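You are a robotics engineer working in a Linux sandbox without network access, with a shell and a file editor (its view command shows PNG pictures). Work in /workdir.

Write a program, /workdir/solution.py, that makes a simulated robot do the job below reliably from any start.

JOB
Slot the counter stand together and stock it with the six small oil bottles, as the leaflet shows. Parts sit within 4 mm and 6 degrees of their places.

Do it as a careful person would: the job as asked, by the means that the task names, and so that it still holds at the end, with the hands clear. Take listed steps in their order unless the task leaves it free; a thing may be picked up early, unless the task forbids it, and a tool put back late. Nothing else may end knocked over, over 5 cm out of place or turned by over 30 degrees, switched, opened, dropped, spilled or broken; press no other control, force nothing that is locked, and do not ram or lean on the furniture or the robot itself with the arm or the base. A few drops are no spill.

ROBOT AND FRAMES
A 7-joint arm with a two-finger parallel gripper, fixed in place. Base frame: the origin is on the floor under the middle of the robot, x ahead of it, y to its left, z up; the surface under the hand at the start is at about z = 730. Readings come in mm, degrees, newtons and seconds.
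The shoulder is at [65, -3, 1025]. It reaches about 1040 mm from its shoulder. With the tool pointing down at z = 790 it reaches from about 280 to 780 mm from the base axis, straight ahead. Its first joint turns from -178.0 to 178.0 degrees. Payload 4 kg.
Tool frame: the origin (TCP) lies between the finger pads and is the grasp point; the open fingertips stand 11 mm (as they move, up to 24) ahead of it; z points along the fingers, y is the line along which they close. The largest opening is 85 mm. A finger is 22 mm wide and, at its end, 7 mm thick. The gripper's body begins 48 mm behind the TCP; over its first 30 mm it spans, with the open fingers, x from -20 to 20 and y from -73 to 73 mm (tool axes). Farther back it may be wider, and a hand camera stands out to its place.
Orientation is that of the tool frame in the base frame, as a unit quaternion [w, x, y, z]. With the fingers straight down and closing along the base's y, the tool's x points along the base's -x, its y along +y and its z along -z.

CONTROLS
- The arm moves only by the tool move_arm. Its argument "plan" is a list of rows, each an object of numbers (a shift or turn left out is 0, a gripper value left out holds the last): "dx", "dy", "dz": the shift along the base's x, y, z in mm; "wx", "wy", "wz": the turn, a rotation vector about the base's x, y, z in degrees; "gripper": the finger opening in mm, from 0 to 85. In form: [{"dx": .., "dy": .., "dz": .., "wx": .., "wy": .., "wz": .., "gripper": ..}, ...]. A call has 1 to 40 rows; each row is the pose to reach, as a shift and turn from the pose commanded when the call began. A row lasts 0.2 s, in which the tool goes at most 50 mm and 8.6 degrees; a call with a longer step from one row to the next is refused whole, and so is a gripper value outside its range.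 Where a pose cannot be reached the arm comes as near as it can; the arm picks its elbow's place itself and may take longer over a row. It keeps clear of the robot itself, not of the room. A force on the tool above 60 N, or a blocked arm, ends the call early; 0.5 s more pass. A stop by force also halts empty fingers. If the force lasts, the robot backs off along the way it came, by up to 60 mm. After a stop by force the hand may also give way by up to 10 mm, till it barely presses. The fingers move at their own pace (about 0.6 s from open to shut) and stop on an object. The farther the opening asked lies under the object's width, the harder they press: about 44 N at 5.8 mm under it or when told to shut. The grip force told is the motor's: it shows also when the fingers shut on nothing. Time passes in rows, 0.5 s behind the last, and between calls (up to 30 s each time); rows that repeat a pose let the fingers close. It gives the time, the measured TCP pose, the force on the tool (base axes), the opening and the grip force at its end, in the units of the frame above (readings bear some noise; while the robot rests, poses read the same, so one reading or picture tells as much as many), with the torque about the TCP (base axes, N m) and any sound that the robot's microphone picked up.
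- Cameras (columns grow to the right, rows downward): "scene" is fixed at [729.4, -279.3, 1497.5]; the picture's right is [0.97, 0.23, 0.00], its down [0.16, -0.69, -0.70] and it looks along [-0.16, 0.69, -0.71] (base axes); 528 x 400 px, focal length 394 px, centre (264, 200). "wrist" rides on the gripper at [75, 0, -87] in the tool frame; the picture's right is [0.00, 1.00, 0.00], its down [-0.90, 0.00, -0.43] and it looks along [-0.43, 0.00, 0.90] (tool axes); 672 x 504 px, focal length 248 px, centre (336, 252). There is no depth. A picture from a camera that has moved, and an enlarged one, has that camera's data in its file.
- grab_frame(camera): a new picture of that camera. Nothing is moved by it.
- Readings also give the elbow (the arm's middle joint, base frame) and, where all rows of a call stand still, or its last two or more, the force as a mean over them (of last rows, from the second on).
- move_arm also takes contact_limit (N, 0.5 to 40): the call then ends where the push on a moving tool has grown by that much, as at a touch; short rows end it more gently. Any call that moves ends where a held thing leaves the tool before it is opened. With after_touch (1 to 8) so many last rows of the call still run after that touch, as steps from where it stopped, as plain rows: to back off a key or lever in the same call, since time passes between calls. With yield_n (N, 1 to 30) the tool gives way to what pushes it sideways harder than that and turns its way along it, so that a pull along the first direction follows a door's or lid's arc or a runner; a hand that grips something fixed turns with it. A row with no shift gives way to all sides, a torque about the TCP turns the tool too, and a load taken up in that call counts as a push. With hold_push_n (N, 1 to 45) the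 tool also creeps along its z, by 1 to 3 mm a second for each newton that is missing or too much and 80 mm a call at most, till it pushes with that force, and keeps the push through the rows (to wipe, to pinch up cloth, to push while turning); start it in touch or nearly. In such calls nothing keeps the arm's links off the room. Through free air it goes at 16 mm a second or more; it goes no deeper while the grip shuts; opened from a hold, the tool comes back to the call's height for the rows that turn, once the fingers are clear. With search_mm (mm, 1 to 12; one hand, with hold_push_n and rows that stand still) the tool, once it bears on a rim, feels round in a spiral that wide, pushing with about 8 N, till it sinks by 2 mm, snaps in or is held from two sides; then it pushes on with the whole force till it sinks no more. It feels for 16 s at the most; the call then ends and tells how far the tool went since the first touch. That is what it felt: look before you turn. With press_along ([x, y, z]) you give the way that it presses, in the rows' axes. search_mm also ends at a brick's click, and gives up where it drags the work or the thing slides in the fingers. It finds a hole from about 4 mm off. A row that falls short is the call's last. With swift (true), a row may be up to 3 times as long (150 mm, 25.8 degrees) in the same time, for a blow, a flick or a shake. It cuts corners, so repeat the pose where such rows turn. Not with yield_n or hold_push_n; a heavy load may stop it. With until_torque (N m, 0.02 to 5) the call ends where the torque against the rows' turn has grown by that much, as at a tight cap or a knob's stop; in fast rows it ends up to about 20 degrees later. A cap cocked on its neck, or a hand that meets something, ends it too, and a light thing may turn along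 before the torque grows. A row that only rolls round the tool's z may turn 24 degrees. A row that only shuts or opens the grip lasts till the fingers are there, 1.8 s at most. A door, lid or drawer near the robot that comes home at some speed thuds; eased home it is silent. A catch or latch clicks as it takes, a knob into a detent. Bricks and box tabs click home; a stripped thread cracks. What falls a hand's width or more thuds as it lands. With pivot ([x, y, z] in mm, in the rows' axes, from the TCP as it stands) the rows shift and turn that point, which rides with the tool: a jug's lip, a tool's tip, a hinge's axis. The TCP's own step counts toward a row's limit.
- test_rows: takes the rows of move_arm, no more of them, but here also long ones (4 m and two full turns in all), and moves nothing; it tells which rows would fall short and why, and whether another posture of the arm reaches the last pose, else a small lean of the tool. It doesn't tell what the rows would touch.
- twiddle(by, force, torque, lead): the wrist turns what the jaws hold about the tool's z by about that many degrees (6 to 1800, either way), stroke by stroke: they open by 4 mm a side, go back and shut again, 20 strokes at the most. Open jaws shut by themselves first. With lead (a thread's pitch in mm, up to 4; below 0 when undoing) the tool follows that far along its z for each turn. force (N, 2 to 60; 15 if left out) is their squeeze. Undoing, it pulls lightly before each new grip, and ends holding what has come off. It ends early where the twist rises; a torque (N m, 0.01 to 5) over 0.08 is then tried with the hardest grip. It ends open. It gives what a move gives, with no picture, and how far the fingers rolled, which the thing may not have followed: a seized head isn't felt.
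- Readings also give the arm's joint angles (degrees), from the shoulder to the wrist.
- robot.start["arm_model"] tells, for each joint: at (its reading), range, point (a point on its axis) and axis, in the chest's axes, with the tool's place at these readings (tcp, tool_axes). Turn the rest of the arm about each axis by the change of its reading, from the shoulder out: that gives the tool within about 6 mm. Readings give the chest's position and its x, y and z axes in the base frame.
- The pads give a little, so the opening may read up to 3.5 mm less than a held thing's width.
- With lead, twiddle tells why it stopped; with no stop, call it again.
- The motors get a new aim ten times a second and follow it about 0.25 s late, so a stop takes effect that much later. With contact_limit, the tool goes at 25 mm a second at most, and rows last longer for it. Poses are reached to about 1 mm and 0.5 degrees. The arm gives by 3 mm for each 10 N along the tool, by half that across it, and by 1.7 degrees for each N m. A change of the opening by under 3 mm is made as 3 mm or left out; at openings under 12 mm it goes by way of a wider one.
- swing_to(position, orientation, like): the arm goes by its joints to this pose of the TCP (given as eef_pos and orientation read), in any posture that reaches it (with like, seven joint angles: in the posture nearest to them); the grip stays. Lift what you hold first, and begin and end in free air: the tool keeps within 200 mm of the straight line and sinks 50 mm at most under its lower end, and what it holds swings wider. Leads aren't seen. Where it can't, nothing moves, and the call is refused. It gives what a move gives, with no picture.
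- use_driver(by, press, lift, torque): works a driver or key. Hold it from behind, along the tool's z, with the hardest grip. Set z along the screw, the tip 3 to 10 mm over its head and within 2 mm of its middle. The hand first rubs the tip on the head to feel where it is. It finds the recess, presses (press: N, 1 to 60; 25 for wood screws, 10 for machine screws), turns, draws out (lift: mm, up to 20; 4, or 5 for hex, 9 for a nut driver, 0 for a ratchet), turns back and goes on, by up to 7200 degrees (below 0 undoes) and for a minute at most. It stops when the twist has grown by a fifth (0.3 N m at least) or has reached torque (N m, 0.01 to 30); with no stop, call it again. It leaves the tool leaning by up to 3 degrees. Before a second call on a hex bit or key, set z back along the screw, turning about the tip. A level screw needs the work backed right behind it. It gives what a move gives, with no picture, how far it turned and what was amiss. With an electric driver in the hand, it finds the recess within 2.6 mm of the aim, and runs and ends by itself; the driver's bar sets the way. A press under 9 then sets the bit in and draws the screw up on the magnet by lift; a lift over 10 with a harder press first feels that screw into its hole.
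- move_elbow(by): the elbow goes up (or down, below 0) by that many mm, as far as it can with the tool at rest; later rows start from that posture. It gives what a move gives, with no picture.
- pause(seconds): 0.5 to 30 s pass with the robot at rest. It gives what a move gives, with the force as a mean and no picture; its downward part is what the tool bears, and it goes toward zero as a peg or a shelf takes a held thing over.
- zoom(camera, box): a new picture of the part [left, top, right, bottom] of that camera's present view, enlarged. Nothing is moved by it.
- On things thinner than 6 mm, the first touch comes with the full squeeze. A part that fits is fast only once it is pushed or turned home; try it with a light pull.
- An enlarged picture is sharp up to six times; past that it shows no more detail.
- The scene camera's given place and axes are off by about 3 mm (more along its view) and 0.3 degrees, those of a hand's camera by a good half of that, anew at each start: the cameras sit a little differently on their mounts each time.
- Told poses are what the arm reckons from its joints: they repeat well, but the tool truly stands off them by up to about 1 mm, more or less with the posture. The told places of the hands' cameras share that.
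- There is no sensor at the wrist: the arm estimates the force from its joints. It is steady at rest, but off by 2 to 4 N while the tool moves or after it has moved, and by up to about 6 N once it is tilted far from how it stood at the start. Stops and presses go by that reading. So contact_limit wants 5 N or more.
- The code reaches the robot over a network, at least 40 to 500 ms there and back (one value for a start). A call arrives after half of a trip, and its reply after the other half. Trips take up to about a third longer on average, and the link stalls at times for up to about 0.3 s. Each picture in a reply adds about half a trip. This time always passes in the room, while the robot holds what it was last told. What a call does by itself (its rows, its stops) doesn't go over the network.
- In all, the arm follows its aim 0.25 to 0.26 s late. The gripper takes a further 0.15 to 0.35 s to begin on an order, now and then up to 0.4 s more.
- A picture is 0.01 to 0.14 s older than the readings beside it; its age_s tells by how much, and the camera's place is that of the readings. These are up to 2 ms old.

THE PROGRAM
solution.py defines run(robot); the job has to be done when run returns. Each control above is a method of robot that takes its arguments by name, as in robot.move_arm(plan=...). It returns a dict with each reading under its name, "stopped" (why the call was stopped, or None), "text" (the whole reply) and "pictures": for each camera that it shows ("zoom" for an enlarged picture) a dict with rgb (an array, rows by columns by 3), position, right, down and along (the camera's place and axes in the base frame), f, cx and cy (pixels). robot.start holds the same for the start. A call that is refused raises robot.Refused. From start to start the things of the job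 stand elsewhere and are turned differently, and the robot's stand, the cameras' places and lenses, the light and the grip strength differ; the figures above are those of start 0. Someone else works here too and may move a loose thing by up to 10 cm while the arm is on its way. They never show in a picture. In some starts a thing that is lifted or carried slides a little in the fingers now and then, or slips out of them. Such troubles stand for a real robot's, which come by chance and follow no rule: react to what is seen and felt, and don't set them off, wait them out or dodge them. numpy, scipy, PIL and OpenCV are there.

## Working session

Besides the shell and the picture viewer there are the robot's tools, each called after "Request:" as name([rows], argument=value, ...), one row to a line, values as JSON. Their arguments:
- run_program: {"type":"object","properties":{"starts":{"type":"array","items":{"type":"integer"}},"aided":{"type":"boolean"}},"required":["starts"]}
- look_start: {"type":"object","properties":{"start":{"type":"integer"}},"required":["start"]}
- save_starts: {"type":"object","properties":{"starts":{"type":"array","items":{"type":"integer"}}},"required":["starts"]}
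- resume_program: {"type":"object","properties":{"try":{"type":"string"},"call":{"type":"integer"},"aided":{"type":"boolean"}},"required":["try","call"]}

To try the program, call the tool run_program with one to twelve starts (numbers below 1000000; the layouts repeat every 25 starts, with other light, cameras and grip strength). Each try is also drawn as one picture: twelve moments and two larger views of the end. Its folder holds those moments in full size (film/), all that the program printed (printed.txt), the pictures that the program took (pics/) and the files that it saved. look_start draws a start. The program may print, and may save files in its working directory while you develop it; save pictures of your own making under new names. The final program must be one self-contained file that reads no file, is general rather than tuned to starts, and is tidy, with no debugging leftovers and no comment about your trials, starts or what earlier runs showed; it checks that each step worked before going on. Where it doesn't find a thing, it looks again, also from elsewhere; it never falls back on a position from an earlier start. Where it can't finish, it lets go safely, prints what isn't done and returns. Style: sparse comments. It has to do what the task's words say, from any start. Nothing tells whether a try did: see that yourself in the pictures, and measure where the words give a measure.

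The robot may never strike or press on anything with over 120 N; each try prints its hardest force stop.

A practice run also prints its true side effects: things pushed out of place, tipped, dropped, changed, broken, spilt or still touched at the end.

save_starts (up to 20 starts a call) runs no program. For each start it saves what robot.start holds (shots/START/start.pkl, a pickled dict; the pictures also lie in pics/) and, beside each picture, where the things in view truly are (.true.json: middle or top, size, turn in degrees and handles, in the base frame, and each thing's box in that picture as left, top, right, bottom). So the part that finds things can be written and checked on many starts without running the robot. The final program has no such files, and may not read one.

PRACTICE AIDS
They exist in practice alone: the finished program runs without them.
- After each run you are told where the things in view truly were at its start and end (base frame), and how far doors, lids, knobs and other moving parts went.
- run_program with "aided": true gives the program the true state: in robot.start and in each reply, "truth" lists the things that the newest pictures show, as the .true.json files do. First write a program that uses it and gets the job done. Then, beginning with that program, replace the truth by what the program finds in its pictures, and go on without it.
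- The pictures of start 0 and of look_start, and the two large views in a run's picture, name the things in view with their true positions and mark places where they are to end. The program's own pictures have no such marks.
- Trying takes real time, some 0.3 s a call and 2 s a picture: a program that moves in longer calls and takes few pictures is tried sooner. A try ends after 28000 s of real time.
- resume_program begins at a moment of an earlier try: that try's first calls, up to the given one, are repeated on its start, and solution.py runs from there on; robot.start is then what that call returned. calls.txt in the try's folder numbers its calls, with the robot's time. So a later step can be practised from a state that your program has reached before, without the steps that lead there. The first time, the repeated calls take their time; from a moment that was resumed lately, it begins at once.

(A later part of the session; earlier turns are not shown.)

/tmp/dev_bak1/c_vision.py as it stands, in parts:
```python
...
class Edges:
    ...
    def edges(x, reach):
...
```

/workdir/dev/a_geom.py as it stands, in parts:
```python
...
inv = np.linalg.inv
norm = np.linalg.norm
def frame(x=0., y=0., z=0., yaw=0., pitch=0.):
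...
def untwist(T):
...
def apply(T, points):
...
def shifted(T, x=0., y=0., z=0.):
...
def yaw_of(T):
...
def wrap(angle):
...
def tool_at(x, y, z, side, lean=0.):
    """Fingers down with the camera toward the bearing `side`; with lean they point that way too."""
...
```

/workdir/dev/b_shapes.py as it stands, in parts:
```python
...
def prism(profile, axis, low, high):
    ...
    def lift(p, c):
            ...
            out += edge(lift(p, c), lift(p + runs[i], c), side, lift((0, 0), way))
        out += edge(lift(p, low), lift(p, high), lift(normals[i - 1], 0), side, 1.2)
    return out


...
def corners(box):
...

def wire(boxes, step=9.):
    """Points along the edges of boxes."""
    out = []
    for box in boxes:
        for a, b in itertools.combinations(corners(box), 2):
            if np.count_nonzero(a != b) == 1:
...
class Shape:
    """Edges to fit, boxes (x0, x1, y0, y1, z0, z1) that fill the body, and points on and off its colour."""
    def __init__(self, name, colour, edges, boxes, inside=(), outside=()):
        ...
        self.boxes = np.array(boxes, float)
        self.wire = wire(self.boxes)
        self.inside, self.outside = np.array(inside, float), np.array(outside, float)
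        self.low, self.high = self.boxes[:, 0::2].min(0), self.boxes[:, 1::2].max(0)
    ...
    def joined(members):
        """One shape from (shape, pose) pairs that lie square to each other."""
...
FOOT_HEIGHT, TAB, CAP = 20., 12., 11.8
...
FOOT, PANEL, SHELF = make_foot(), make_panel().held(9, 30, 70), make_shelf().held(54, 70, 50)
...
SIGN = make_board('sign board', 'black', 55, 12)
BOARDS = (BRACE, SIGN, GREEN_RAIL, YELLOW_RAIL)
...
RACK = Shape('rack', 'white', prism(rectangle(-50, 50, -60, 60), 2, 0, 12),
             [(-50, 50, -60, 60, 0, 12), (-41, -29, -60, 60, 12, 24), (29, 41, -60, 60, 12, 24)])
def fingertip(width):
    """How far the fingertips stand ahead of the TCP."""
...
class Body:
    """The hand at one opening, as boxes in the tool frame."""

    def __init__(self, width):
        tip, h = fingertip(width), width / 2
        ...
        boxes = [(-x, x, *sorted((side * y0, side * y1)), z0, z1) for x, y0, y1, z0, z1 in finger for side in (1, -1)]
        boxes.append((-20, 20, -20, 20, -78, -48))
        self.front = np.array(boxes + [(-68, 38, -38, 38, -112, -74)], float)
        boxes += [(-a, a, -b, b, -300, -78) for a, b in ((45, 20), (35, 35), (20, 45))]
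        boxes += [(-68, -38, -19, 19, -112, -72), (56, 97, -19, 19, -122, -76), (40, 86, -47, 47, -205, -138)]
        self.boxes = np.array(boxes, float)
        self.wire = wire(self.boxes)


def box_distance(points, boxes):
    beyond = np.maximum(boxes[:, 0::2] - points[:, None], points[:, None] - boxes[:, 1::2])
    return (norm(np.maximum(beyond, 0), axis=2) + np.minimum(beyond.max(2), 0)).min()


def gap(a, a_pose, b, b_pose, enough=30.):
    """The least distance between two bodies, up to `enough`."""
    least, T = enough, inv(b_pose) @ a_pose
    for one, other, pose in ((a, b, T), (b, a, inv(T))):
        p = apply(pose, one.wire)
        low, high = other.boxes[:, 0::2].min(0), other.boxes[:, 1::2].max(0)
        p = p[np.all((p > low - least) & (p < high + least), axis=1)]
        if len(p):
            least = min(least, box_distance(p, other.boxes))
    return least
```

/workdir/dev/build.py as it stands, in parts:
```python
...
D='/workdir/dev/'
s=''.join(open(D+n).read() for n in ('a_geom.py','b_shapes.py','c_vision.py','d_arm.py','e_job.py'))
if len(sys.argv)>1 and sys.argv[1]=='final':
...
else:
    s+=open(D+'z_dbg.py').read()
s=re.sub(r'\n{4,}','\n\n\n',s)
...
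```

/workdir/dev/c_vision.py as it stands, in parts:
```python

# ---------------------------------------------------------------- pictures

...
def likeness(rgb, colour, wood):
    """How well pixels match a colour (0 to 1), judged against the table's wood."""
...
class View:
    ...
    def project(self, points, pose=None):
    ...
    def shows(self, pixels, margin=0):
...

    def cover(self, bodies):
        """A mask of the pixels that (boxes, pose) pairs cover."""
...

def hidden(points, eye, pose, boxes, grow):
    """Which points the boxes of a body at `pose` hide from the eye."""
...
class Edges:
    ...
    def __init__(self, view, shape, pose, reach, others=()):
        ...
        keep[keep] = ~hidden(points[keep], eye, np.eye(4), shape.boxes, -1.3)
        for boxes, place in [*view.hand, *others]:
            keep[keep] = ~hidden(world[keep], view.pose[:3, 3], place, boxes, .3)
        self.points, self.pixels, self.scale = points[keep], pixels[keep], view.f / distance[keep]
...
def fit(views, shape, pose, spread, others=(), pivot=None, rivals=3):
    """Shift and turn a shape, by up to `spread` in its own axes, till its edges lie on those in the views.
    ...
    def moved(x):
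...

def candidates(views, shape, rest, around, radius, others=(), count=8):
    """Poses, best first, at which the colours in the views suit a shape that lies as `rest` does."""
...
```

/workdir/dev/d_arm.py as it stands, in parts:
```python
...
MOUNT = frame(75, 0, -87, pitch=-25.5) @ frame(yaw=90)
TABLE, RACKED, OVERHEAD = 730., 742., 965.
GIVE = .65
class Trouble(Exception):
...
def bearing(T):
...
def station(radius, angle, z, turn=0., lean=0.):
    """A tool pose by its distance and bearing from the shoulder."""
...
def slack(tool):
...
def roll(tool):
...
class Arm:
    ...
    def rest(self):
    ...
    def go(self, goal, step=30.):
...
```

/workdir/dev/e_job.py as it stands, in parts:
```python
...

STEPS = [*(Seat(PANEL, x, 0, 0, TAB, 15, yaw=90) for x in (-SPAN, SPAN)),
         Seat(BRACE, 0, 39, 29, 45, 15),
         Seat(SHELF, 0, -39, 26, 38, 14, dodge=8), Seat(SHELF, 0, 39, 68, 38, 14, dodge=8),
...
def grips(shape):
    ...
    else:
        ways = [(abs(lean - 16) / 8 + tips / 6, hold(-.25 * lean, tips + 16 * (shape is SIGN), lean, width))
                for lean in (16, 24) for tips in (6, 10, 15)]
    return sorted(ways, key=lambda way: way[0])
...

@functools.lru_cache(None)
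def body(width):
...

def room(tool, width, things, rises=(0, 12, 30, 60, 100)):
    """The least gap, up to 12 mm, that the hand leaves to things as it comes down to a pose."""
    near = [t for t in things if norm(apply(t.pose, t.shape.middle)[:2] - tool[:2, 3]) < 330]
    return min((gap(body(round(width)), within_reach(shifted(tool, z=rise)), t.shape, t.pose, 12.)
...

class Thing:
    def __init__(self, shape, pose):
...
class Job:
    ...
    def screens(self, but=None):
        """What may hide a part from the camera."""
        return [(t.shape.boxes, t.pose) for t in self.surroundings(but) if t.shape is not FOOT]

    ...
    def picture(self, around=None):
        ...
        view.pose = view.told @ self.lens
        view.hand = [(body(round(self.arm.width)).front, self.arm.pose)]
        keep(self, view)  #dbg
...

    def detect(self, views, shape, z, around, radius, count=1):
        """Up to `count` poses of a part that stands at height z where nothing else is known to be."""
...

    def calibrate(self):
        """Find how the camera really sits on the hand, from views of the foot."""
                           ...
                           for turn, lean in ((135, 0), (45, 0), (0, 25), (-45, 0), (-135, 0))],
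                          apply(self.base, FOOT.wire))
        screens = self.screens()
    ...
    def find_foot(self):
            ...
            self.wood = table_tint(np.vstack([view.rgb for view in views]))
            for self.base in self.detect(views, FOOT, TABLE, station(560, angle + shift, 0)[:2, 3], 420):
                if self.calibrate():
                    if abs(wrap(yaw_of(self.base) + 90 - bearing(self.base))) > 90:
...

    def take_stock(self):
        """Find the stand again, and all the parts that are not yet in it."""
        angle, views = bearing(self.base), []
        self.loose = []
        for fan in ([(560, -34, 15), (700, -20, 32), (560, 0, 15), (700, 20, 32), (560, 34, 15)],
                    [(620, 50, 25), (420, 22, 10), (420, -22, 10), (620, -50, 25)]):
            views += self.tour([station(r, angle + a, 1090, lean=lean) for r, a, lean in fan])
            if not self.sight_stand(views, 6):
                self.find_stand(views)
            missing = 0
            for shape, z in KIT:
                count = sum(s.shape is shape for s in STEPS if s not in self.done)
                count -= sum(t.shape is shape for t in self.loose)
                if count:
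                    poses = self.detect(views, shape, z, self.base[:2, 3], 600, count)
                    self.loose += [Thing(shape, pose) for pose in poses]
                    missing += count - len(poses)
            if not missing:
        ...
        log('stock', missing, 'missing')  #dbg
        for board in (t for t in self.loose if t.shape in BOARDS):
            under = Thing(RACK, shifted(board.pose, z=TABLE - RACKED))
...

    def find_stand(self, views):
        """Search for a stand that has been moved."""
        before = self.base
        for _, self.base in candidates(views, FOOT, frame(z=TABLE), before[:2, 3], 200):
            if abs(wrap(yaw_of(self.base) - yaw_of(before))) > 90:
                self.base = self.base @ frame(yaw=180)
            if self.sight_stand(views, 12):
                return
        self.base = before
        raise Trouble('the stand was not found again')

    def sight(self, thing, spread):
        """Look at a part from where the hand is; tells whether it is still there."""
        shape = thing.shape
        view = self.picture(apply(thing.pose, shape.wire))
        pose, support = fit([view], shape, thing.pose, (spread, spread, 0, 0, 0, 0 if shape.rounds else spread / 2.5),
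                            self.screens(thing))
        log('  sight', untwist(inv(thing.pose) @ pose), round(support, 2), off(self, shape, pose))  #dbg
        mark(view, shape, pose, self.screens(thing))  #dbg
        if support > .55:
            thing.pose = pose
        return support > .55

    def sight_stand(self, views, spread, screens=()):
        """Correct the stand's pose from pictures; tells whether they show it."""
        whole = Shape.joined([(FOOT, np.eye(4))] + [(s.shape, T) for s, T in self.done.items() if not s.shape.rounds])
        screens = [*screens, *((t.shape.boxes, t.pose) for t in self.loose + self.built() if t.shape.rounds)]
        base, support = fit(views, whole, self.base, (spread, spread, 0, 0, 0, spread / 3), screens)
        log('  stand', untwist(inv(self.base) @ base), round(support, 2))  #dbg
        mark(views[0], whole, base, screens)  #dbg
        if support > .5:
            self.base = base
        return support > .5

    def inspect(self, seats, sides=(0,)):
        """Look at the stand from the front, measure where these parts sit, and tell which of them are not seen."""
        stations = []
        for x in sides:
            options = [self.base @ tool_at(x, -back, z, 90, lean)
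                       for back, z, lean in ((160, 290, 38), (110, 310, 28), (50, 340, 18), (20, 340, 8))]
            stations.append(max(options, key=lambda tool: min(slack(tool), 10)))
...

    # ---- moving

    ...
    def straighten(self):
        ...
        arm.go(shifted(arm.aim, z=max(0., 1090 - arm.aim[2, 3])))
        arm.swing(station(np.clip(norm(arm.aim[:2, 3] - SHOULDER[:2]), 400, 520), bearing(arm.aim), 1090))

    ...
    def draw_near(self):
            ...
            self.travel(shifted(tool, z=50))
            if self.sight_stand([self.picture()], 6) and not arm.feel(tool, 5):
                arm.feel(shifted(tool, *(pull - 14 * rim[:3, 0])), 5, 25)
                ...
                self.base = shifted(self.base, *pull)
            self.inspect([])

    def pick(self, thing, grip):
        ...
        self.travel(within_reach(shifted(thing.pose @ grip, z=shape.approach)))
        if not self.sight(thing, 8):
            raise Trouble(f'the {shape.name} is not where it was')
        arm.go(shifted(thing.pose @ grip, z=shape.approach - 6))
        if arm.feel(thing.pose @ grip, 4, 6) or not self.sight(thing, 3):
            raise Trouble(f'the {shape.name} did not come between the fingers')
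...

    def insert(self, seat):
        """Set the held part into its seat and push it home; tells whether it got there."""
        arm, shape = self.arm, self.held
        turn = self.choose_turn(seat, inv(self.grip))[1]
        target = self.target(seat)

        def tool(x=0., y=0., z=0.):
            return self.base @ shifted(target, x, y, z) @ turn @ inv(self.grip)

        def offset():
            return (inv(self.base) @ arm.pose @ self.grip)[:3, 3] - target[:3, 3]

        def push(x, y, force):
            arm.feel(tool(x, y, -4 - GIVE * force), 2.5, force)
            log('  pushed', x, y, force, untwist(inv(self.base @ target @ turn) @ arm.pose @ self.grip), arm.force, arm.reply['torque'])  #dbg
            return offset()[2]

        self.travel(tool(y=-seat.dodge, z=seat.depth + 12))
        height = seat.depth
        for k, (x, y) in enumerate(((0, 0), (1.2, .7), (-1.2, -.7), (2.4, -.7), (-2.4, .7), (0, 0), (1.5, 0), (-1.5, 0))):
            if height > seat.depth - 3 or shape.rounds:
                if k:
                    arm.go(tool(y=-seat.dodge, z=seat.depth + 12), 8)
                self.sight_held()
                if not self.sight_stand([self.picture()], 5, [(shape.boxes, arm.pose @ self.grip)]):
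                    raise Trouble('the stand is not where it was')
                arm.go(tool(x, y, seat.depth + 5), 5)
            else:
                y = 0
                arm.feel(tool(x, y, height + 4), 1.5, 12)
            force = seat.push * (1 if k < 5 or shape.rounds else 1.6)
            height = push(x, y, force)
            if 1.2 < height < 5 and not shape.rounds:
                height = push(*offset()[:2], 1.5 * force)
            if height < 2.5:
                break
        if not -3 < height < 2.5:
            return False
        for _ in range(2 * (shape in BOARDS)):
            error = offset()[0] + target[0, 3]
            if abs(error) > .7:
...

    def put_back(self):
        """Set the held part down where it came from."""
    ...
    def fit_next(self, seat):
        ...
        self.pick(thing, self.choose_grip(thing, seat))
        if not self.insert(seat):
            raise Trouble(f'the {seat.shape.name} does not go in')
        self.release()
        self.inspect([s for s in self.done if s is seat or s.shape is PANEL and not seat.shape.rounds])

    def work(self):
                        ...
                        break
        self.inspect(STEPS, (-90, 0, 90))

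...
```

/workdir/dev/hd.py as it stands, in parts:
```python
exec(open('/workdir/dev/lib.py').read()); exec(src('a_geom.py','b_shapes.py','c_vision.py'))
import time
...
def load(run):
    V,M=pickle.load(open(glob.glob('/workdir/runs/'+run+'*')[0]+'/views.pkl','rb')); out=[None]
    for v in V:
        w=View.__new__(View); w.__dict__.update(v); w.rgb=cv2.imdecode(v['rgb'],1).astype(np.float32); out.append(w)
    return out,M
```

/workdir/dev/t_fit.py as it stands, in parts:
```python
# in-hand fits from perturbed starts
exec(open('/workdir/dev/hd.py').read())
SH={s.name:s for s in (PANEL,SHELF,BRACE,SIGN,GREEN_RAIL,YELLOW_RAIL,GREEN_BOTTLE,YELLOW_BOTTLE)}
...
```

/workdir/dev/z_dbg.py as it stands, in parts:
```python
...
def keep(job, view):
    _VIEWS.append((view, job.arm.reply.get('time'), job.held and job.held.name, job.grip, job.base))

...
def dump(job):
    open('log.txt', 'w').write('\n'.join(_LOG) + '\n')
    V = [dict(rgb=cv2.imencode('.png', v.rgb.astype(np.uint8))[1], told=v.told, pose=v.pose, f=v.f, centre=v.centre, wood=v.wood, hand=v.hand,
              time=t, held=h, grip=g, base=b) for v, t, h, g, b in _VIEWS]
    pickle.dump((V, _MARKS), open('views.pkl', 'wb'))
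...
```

```bash
cd /workdir && python - <<'E'
p='dev/b_shapes.py'; s=open(p).read()
s=s.replace("lift(normals[i - 1], 0), side, 1.2)","lift(normals[i - 1], 0), side, (high - low) / 7)")
s=s.replace('''def wire(boxes, step=9.):
    """Points along the edges of boxes."""
    out = []
    for box in boxes:
        for a, b in itertools.combinations(corners(box), 2):''','''def wire(boxes, step=9.):
    """Points along the edges of boxes."""
    out = []
    for box in boxes:
        for a, b in itertools.combinations(corners(box), 2):''')
s=s.replace('''        self.wire = wire(self.boxes)
        self.inside''','''        self.wire, self.core = wire(self.boxes), wire(self.boxes + (1.5, -1.5) * 3)
        self.inside''')
s=s.replace('''    """The hand at one opening, as boxes in the tool frame."""

    def __init__(self, width):''','''    """The hand at one opening, as boxes in the tool frame: all of it, or what its camera can see."""
    colour = None

    def __init__(self, width, whole):''')
s=s.replace('''        boxes.append((-20, 20, -20, 20, -78, -48))
        self.front = np.array(boxes + [(-68, 38, -38, 38, -112, -74)], float)
        boxes += [(-a, a, -b, b, -300, -78) for a, b in ((45, 20), (35, 35), (20, 45))]
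        boxes += [(-68, -38, -19, 19, -112, -72), (56, 97, -19, 19, -122, -76), (40, 86, -47, 47, -205, -138)]
        self.boxes = np.array(boxes, float)
        self.wire = wire(self.boxes)
''','''        boxes.append((-20, 20, -20, 20, -78, -48))
        if whole:
            boxes += [(-a, a, -b, b, -300, -78) for a, b in ((45, 20), (35, 35), (20, 45))]
            boxes += [(-68, -38, -19, 19, -112, -72), (56, 97, -19, 19, -122, -76), (40, 86, -47, 47, -205, -138)]
        else:
            boxes.append((-68, 38, -38, 38, -112, -74))
        self.boxes = np.array(boxes, float)
        self.wire = wire(self.boxes)


@functools.lru_cache(None)
def body(width, whole=True):
    return Body(width, whole)


class Thing:
    def __init__(self, shape, pose):
        self.shape, self.pose = shape, pose

    def points(self):
        return apply(self.pose, self.shape.wire)

    def middle(self):
        return apply(self.pose, self.shape.middle)

    def overlaps(self, other):
        return box_distance(apply(inv(other.pose) @ self.pose, self.shape.core), other.shape.boxes) < -.5
''')
open(p,'w').write(s)

p='dev/c_vision.py'; s=open(p).read()
i=s.index("    def cover(self"); j=s.index("def hidden(")
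s=s[:i]+'''    def free_sight(self, things, colour):
        """How far each pixel sees past known things; not at all where one of this colour shows."""
        patches = []
        for thing in things:
            for box in thing.shape.boxes:
                points = apply(thing.pose, corners(box))
                near = norm(points - self.pose[:3, 3], axis=1).min() * (thing.shape.colour != colour)
                patches.append((near, self.project(points).clip(-9999, 9999).round().astype(np.int32)))
        depth = np.full(self.rgb.shape[:2], 9999, np.float32)
        for near, outline in sorted(patches, key=lambda patch: -patch[0]):
            cv2.fillConvexPoly(depth, cv2.convexHull(outline), float(near))
        return cv2.erode(depth, np.ones((3, 3), np.uint8))


'''+s[j:]
s=s.replace('''        for boxes, place in [*view.hand, *others]:
            keep[keep] = ~hidden(world[keep], view.pose[:3, 3], place, boxes, .3)''','''        for thing in [*view.hand, *others]:
            keep[keep] = ~hidden(world[keep], view.pose[:3, 3], thing.pose, thing.shape.boxes, .3)''')
i=s.index("def candidates(")
s=s[:i]+'''class Search:
    """Finds a shape by its colour in a set of views, given the things that are known."""

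    def __init__(self, views, shape, others):
        self.views, self.shape, self.others = views, shape, others
        self.like = [np.pad(cv2.GaussianBlur(likeness(v.rgb, shape.colour, v.wood), (0, 0), .8), 1) for v in views]
        self.free = [np.pad(v.free_sight([*v.hand, *others], shape.colour), 1) for v in views]

    def seen(self, points):
        """For each point, the sum of its likeness over the views that show it, and their number."""
        total, looks = np.zeros(points.shape[:-1]), np.zeros(points.shape[:-1])
        for view, like, free in zip(self.views, self.like, self.free):
            k = (view.project(points) + 1.5).astype(int)
            k = k[..., 1].clip(0, like.shape[0] - 1), k[..., 0].clip(0, like.shape[1] - 1)
            shown = norm(points - view.pose[:3, 3], axis=-1) < free[k]
            total += like[k] * shown
            looks += shown
        return total, looks

    def score(self, inside, outside):
        (on, on_looks), (off, off_looks) = self.seen(inside), self.seen(outside)
        return (on / (on_looks + .15)).mean(-1) - (off.sum(-1) + .3) / (off_looks.sum(-1) + 1)

    def guesses(self, rest, around, radius, count):
        """Poses, best first, at which the colours suit the shape if it lies as `rest` does."""
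        shape = self.shape
        inside, outside = apply(rest, shape.inside), apply(rest, shape.outside)
        anchor = inside[0] * (1, 1, 0)
        steps = np.arange(-radius, radius + 1, 6. if shape is FOOT else 3.)
        spots = np.array(np.meshgrid(around[0] + steps, around[1] + steps, [0.])).reshape(3, -1).T
        total, looks = self.seen(spots + (0, 0, inside[0, 2]))
        spots = spots[total > .45 * np.maximum(looks, 1)]
        upright = rest[2, 2] > .9
        turn = 1 if shape.rounds and upright else 180 if upright and shape is not PANEL else 360
        scored = []
        for yaw in np.arange(0, turn, 3.):
            R = frame(yaw=yaw)
            total, looks = self.seen(spots[:, None] + apply(R, inside[[len(inside) // 2, -1]] - anchor))
            at = spots[total.sum(1) >= .3 * looks.sum(1)]
            score = self.score(*(at[:, None] + apply(R, points - anchor) for points in (inside, outside)))
            scored.append(np.c_[score, at - apply(R, anchor), np.full(len(at), yaw)])
        scored = np.vstack(scored)
        scored = scored[scored[:, 0] > .15]
        out = []
        while len(scored) and len(out) < count:
            _, x, y, _, yaw = scored[scored[:, 0].argmax()]
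            out.append(frame(x, y, 0, yaw) @ rest)
            apart = np.abs((scored[:, 4] - yaw + turn / 2) % turn - turn / 2)
            scored = scored[(norm(scored[:, 1:3] - (x, y), axis=1) > 18) | (apart > 12)]
        return out

    def weigh(self, guess, spread):
        """The fitted pose near a guess, with a merit of up to 2 for its colours and edges."""
        pose, support = fit(self.views, self.shape, guess, spread, self.others, rivals=2)
        return support + self.score(apply(pose, self.shape.inside), apply(pose, self.shape.outside)), pose
'''
open(p,'w').write(s)

p='dev/e_job.py'; s=open(p).read()
def sub(a,b,new):
    global s
    i=s.index(a); j=s.index(b,i); s=s[:i]+new+s[j:]
sub("@functools.lru_cache","def room(","")
sub("class Thing:","# ------","")
s=s.replace("""*(Seat(PANEL, x, 0, 0, TAB, 15, yaw=90)""","""*(Seat(PANEL, x, 0, 0, TAB, 25, yaw=90)""").replace("45, 15),","45, 20),").replace("26, 15)","26, 18)")
s=s.replace("""        ways = [(abs(lean - 16) / 8 + tips / 6, hold(-.25 * lean, tips + 16 * (shape is SIGN), lean, width))
                for lean in (16, 24) for tips in (6, 10, 15)]""","""        ways = [(abs(lean - 16) / 8 + (25 - cover) / 6, hold(-.25 * lean, max(6, shape.high[2] - cover), lean, width))
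                for lean in (16, 24) for cover in (25, 18, 13)]""")
s=s.replace("norm(apply(t.pose, t.shape.middle)[:2] - tool[:2, 3])","norm(t.middle()[:2] - tool[:2, 3])")
s=s.replace("return [(t.shape.boxes, t.pose) for t in self.surroundings(but) if t.shape is not FOOT]","return [t for t in self.surroundings(but) if t.shape not in (FOOT, RACK)]")
s=s.replace("view.hand = [(body(round(self.arm.width)).front, self.arm.pose)]","view.hand = [Thing(body(round(self.arm.width), False), self.arm.pose)]")
sub("    def detect(","    def calibrate(",'''    def detect(self, views, shape, z, around, count=1, least=1.):
        """Find up to `count` of a part that stands at height z, where nothing else is known to be."""
        earlier = [t.pose for t in self.loose if t.shape is shape]
        self.loose = [t for t in self.loose if t.shape is not shape]
        search = Search(views, shape, self.screens())
        guesses = earlier + search.guesses(frame(z=z), around, 600, count + 5)
        weighed = [search.weigh(guess, (10, 10, 0, 0, 0, 0 if shape.rounds else 4)) for guess in guesses]
        taken, found = [t for t in self.surroundings() if t.shape is not RACK], []
        for merit, pose in sorted(weighed, key=lambda w: -w[0]):
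            thing = Thing(shape, pose)
            if not any(map(thing.overlaps, found)):  #dbg
                log('  found' if len(found) < count and merit > least else '    weak', shape.name, round(merit, 2), pose[:2, 3], round(yaw_of(pose)), off(self, shape, pose), any(map(thing.overlaps, taken)) * 'overlaps') if merit > .7 else 0  #dbg
            if len(found) < count and merit > least and not any(map(thing.overlaps, taken + found)):
                found.append(thing)
        return found

''')
s=s.replace("""            for self.base in self.detect(views, FOOT, TABLE, station(560, angle + shift, 0)[:2, 3], 420):
                if self.calibrate():""","""            for foot in self.detect(views, FOOT, TABLE, station(560, angle + shift, 0)[:2, 3], least=.8):
                self.base = foot.pose
                if self.calibrate():""")
sub("    def take_stock(","        for board in (",'''    def take_stock(self):
        """Find the stand again, and all the parts that are not yet in it."""
        angle, views = bearing(self.base), []
        for least, fan in ((1.2, [(560, -34, 15), (700, -20, 32), (560, 0, 15), (700, 20, 32), (560, 34, 15)]),
                           (1., [(620, 50, 25), (420, 22, 10), (420, -22, 10), (620, -50, 25)])):
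            views += self.tour([station(r, angle + a, 1090, lean=lean) for r, a, lean in fan])
            if not self.sight_foot(views, 8):
                self.find_stand(views)
            wanted = [s.shape for s in STEPS if s not in self.done]
            for shape, z in KIT:
                if shape in wanted:
                    found = self.detect(views, shape, z, self.base[:2, 3], wanted.count(shape), least)
                    self.loose += found
            if len(self.loose) == len(wanted):
                break
        log('stock', len(wanted) - len(self.loose), 'missing')  #dbg
''')
sub("    def find_stand(","    def sight_stand(",'''    def find_stand(self, views):
        """Search for a stand that has been moved."""
        before = self.base
        for self.base in Search(views, FOOT, []).guesses(frame(z=TABLE), before[:2, 3], 200, 6):
            if abs(wrap(yaw_of(self.base) - yaw_of(before))) > 90:
                self.base = self.base @ frame(yaw=180)
            if self.sight_foot(views, 12):
                return
        self.base = before
        raise Trouble('the stand was not found again')

    def close_up(self, thing):
        """Enlarged pictures of a part that is between the fingers."""
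        shape, camera = thing.shape, self.arm.pose @ MOUNT
        points = apply(thing.pose, shape.points)
        seen = apply(inv(camera), points)
        rows = seen[:, 1] / seen[:, 2]
        shown = ~hidden(points, camera[:3, 3], thing.pose, shape.boxes, -1.3) & (seen[:, 2] > 0) & (rows > -1) & (rows < .3)
        middle = (rows[shown].min() + rows[shown].max()) / 2
        halves = [shown] if shape.rounds else [shown & (rows < middle), shown & (rows >= middle)]
        return [self.picture(points[half]) for half in halves]

    def sight(self, thing, views, spread):
        """Correct a loose part's pose from pictures; tells whether they show it."""
        shape = thing.shape
        pose, support = fit(views, shape, thing.pose, (spread, spread, 0, 0, 0, 0 if shape.rounds else spread / 2.5),
                            self.screens(thing))
        log('  sight', untwist(inv(thing.pose) @ pose), round(support, 2), off(self, shape, pose))  #dbg
        for v in views: mark(v, shape, pose, self.screens(thing))  #dbg
        if support > .6:
            thing.pose = pose
        return support > .6

    def sight_foot(self, views, spread):
        base, support = fit(views, FOOT, self.base, (spread, spread, 0, 0, 0, spread / 3), self.screens())
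        log('  foot', untwist(inv(self.base) @ base), round(support, 2))  #dbg
        if support > .5:
            self.base = base
        return support > .5

''')
sub("    def sight_stand(","    # ---- moving",'''    def sight_stand(self):
        """Correct the stand's pose from a look past the held part."""
        whole = Shape.joined([(FOOT, np.eye(4))] + [(s.shape, T) for s, T in self.done.items() if not s.shape.rounds])
        screens = [Thing(self.held, self.arm.pose @ self.grip)] + [t for t in self.screens() if t.shape.rounds]
        view = self.picture()
        base, support = fit([view], whole, self.base, (5, 5, 0, 0, 0, 1.5), screens)
        log('  stand', untwist(inv(self.base) @ base), round(support, 2))  #dbg
        mark(view, whole, base, screens)  #dbg
        if support < .5:
            raise Trouble('the stand is not where it was')
        self.base = base

    def inspect(self, sides=(0,)):
        """Look at the stand from the front and measure where its parts sit; gives the seats that look empty."""
        stations = []
        for x in sides:
            options = [self.base @ tool_at(x, -back, z, 90, lean)
                       for back, z, lean in ((160, 290, 38), (110, 310, 28), (50, 340, 18), (20, 340, 8))]
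            stations.append(max(options, key=lambda tool: min(slack(tool), 10)))
        views = self.tour(stations, np.vstack([t.points() for t in [Thing(FOOT, self.base)] + self.built()]))
        if not self.sight_foot(views, 6) and not self.sight_foot(views, 20):
            raise Trouble('the stand is not where it was')
        empty = []
        for seat in self.done:
            shape = seat.shape
            spread = ((1, 1.5, 5, 6, 1.5, .5) if shape is PANEL else (2, 1.5, 6, 2, 2, .5) if shape is SHELF else
                      (2, 2, 6, 3, 3, 0) if shape.rounds else (3, 1, 6, 1.5, 2, .3))
            pose, support = fit(views, shape, self.base @ self.target(seat), spread, self.screens(seat), (0, 0, 6))
            log('  sits', shape.name, untwist(inv(self.base @ seat.pose) @ pose), round(support, 2), off(self, shape, self.base @ seat.pose))  #dbg
            mark(views[0], shape, pose, self.screens(seat))  #dbg
            if support > .4:
                self.done[seat] = inv(self.base) @ pose
            else:
                empty.append(seat)
        return empty

    def sight_held(self):
        """See where the part sits in the fingers: it may have slid down and tipped."""
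        shape, arm = self.held, self.arm
        views = self.close_up(Thing(shape, arm.pose @ self.grip))
        part, pivot = arm.pose @ self.grip, apply(inv(self.grip), (0, 0, 12))
        log('  in hand wide', untwist(inv(part @ frame(*pivot)) @ fit(views, shape, part, (8, 1.5, 8, 1, 6, 0 if shape.rounds else 1), pivot=pivot)[0] @ frame(*pivot)), off(self, shape, part))  #dbg
        spread = ((0, 1.5, 9, 0, 0, 1) if shape in BOARDS else (.3, 1.5, 9, 1, 3, 0) if shape.rounds else
                  (2, 1.5, 9, 1, 6, 1))
        pose, support = fit(views, shape, part, spread, pivot=pivot)
        log('  in hand', untwist(inv(part @ frame(*pivot)) @ pose @ frame(*pivot)), round(support, 2))  #dbg
        for v in views: mark(v, shape, pose)  #dbg
        if support < .5:
            raise Trouble(f'the {shape.name} is not seen in the fingers')
        self.grip = inv(arm.pose) @ pose

''')
s=s.replace("""        arm.swing(station(np.clip""","""        arm.fingers(30)
        arm.swing(station(np.clip""")
s=s.replace("if self.sight_stand([self.picture()], 6) and not arm.feel(tool, 5):","if self.sight_foot([self.picture()], 6) and not arm.feel(tool, 5):").replace("self.inspect([])","self.inspect()")
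s=s.replace("if not self.sight(thing, 8):","if not self.sight(thing, [self.picture(thing.points())], 8):").replace("not self.sight(thing, 3):","not self.sight(thing, self.close_up(thing), 3):")
sub("    def insert(","    def put_back(",'''    def insert(self, seat):
        """Set the held part into its seat and push; tells how far above its place it stays."""
        arm, shape = self.arm, self.held
        turn = self.choose_turn(seat, inv(self.grip))[1]
        target = self.target(seat)

        def tool(x=0., y=0., z=0.):
            return self.base @ shifted(target, x, y, z) @ turn @ inv(self.grip)

        def offset():
            return (inv(self.base) @ arm.pose @ self.grip)[:3, 3] - target[:3, 3]

        def push(x, y, force):
            arm.feel(tool(x, y, -4 - GIVE * force), 2.5, force)
            log('  pushed', round(x, 1), round(y, 1), force, untwist(inv(self.base @ target @ turn) @ arm.pose @ self.grip), arm.force, arm.reply['torque'])  #dbg
            return offset()[2]

        self.travel(tool(y=-seat.dodge, z=seat.depth + 12))
        entered, jiggles = False, 0
        for k, (x, y) in enumerate(((0, 0), (1.2, .7), (-1.2, -.7), (0, 0), (2.4, -.7), (-2.4, .7), (0, 0))):
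            if entered:
                y, jiggles = 0, jiggles + 1
                arm.feel(tool(x, y, offset()[2] + 4), 1.5, 12)
            else:
                if k:
                    arm.go(tool(y=-seat.dodge, z=seat.depth + 12), 8)
                self.sight_held()
                self.sight_stand()
                arm.go(tool(x, y, seat.depth + 5), 5)
            force = seat.push * (1.5 if shape is PANEL and k > 1 else 1)
            height = push(x, y, force)
            if 1.2 < height < 5 and not shape.rounds:
                height = push(*offset()[:2], min(1.3 * force, 40))
            entered = height < seat.depth - 4 and not shape.rounds
            if height < 2.5 or shape in BOARDS and jiggles == 2:
                break
        if height < -3.5 or height > 2.5 and not (shape in BOARDS and entered):
            raise Trouble(f'the {shape.name} does not go in')
        self.done[seat] = shifted(target, *offset())
        return height

    def press(self, seat):
        """Press a board home with the fingertips, over one notch after the other."""
        arm, target = self.arm, self.target(seat)
        arm.fingers(0)
        heights = []
        for x in (-75, 75, -75, 75, -75):
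            spot = self.base @ shifted(target, x, 0, seat.shape.high[2])
            options = []
            for side, lean in itertools.product(range(0, 360, 30), (0, 10, 20, 30)):
                a = np.radians(lean)
                tool = spot @ frame(yaw=side) @ hold(11 * np.cos(a) * (lean > 0) - fingertip(0) * np.sin(a), 0, lean, 0)
                if min(slack(tool), slack(shifted(tool, z=30))) > 5:
                    options.append((lean / 10 + abs(roll(tool)) / 90, tool))
            tools = (tool for _, tool in sorted(options, key=lambda option: option[0]))
            tool = next((tool for tool in tools if room(tool, 0, self.surroundings(seat)) > 4), None)
            if tool is None:
                raise Trouble(f'no way to press on the {seat.shape.name}')
            self.travel(shifted(tool, z=seat.depth))
            arm.feel(shifted(tool, z=-25), 3, 30)
            heights.append(arm.pose[2, 3] - tool[2, 3])
            log('  pressed', x, heights[-1], arm.pose[:3, 3] - tool[:3, 3])  #dbg
            arm.go(shifted(arm.aim, z=15), 8)
            if len(heights) > 1 and max(heights[-2:]) < 2:
                return

    def plumb(self, seat):
        """Take a leaning panel by the top of its tall post and bring it upright."""
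        arm = self.arm
        top = (self.done[seat] @ frame(78, 0, 195) - seat.pose @ frame(78, 0, 195))[0, 3]
        tools = [self.base @ seat.pose @ hold(78 - 16 * np.sin(np.radians(lean)), 184, lean, 9) for lean in (20, 30, 40, 50)]
        tool = max(tools, key=lambda tool: min(slack(tool), 15))
        leaning = shifted(tool, *(top * self.base[:3, 0]))
        arm.fingers(30)
        self.travel(shifted(leaning, z=35))
        if not arm.feel(leaning, 5, 6):
            arm.fingers(0)
            arm.feel(tool, 1.5, 8)
            log('  plumbed', top, (inv(tool) @ arm.pose)[:3, 3], arm.force)  #dbg
            arm.fingers(30)
        arm.go(shifted(arm.aim, z=35), 9)

    def check(self, seat):
        """See that a part sits in its place, and that the panels stand upright."""
        def lean(panel):
            return abs(np.degrees(self.done[panel][0, 2]))

        for _ in range(4):
            if seat in self.inspect():
                del self.done[seat]
                raise Trouble(f'the {seat.shape.name} is not seen in its place')
            worst = max((s for s in self.done if s.shape is PANEL), key=lean)
            if lean(worst) < .7 or seat.shape.rounds or seat.shape is SIGN:
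                return
            self.plumb(worst)

''')
s=s.replace("""        if not self.insert(seat):
            raise Trouble(f'the {seat.shape.name} does not go in')
        self.release()
        self.inspect([s for s in self.done if s is seat or s.shape is PANEL and not seat.shape.rounds])
""","""        height = self.insert(seat)
        self.release()
        if height > 2 and seat.shape in BOARDS:
            self.press(seat)
        self.check(seat)
""").replace("self.inspect(STEPS, (-90, 0, 90))","self.inspect((-90, 0, 90))")
s=s.replace("""                          apply(self.base, FOOT.wire))""","""                          Thing(FOOT, self.base).points())""")
open(p,'w').write(s)
p='dev/z_dbg.py'; s=open(p).read()
s=s.replace("hand=v.hand,","width=w,").replace("for v, t, h, g, b in _VIEWS]","for v, t, h, g, b, w in _VIEWS]").replace("job.grip, job.base))","job.grip, job.base, job.arm.width))")
open(p,'w').write(s)
s=open('dev/hd.py').read()
s=s.replace("out.append(w)","w.hand=[Thing(body(round(v['width']) if 'width' in v else round(2*v['hand'][0][0][0][2]),False),v['told']@inv(MOUNT))]; out.append(w)")
open('dev/hd.py','w').write(s)
E
python dev/build.py && cat > dev/t_det.py <<'E'
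exec(open('/workdir/dev/lib.py').read()); exec(src('a_geom.py','b_shapes.py','c_vision.py','d_arm.py','e_job.py','z_dbg.py')); exec(open('/workdir/dev/hd.py').read().split('MOUNT=')[1].split('\n',1)[1])
run=sys.argv[1]; V,M=load(run); T=pickle.load(open(glob.glob('/workdir/runs/'+run+'*')[0]+'/truth.pkl','rb'))
ids=range(int(sys.argv[2]),int(sys.argv[3])+1); views=[V[i] for i in ids]
_TRUTH.append([t for i in ids for t in T[i-1]])
job=Job.__new__(Job); job.loose=[]; job.racks=[]; job.base=V[ids[-1]+1].base; job.done={s:s.pose for s in STEPS[:int(sys.argv[4])]}
wanted=[s.shape for s in STEPS if s not in job.done]; t0=time.time()
for shape,z in KIT:
    if shape in wanted: job.loose+=job.detect(views,shape,z,job.base[:2,3],wanted.count(shape),1.2) or []
print('\n'.join(re.sub(' +',' ',l)[6:] for l in _LOG), len(job.loose), len(wanted), time.time()-t0)
E
sed -i '1i import re' dev/t_det.py; sed -i 's/job.loose+=job.detect(\(.*\)) or \[\]/f=job.detect(\1); job.loose+=f/' dev/t_det.py; python dev/t_det.py 015_start0 15 19 0; python dev/t_det.py 015_start7 34 38 3
```

```text
1387 lines
found side panel 1.55 [445.22 525.69] 56 err [-0.4 1.2 -0.5] tilt 0 
found side panel 1.35 [686.69 239.26] 35 err [-0.1 1. -0.5] tilt 0 
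found cross brace 1.75 [410.43 549.07] 56 err [-0.3 0.3 0. ] tilt 0 
found sign board 1.33 [710.8 205.13] 35 err [-0.1 1.2 -0.5] tilt 0 
found green rail 1.53 [735.38 171.25] 35 err [-1.3 0.6 0. ] tilt 0 
weak green rail 0.71 [ -8.77 818.56] 162 err [-907.5 384.1 0. ] tilt 0 
found yellow rail 1.65 [375.36 572.43] 56 err [0.3 0.6 0. ] tilt 0 
found shelf 1.55 [330.9 310.8] 126 err [1.5 0. 0. ] tilt 0 
found shelf 1.54 [520.02 135.49] 140 err [ 0.3 -0.4 0. ] tilt 0 
weak shelf 0.94 [1027.31 538.61] 135 err [ 72.5 643.6 0. ] tilt 0 
weak shelf 0.85 [1038.62 521.34] 135 err [ 96.1 638.9 0. ] tilt 0 
found green bottle 1.61 [715.95 54.5 ] 0 err [-0.9 0.5 0.2] tilt 0 
found green bottle 1.55 [615.23 16.44] 0 err [-1.2 0.6 0.2] tilt 0 
found green bottle 1.53 [880.83 211.1 ] 0 err [-0.8 -0.1 0.2] tilt 0 
weak green bottle 0.85 [ 69.82 936.33] 0 err [ 544.2 -919.3 0.2] tilt 0 
weak green bottle 0.72 [-48.58 910.39] 0 err [ 662.6 -893.4 0.2] tilt 0 
found yellow bottle 1.68 [343.82 674.54] 0 err [-0.8 0.5 0.2] tilt 0 
found yellow bottle 1.66 [277.63 570.42] 0 err [ 0.4 -0.4 0.2] tilt 0 
found yellow bottle 1.6 [219.41 438.89] 0 err [-0.4 1.1 0.2] tilt 0  14 14 24.47940182685852
found sign board 1.24 [655.36 64.55] 29 err [ 1.7 -0.4 -0.5] tilt 0 
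found green rail 1.43 [676.44 28.24] 29 err [ 0.4 -0.5 0. ] tilt 0 
weak green rail 0.71 [ 1.27 796.64] 60 err [-323. -971.1 0. ] tilt 0 
found yellow rail 1.54 [359.4 469.68] 39 err [ 0.7 -0.1 0. ] tilt 0 
found shelf 1.62 [558.93 -86.84] 132 err [-0.1 -1.4 0. ] tilt 0 
weak shelf 0.86 [443.14 621.59] 137 err [-173.5 373.7 0. ] tilt 0 
found green bottle 1.67 [677.11 -79.51] 0 err [0.9 0.5 0.2] tilt 0 
found green bottle 1.66 [779.21 171.1 ] 0 err [ 0.8 -0.1 0.2] tilt 0 
found green bottle 1.53 [828. 94.92] 0 err [1. 0.1 0.2] tilt 0 
found yellow bottle 1.62 [193.6 536.11] 0 err [ 1.4 -0.1 0.2] tilt 0 
found yellow bottle 1.44 [261.07 481.03] 0 err [ 0.9 -0. 0.2] tilt 0 
weak yellow bottle 1.04 [447.9 205.76] 0 err [1.1 0.2 0.2] tilt 0 
weak yellow bottle 0.82 [-11.94 610.54] 0 err [206.9 -74.5 0.2] tilt 0 
weak yellow bottle 0.77 [428.67 266.9 ] 0 err [ 20.3 -60.9 0.2] tilt 0  9 11 14.229882955551147
```

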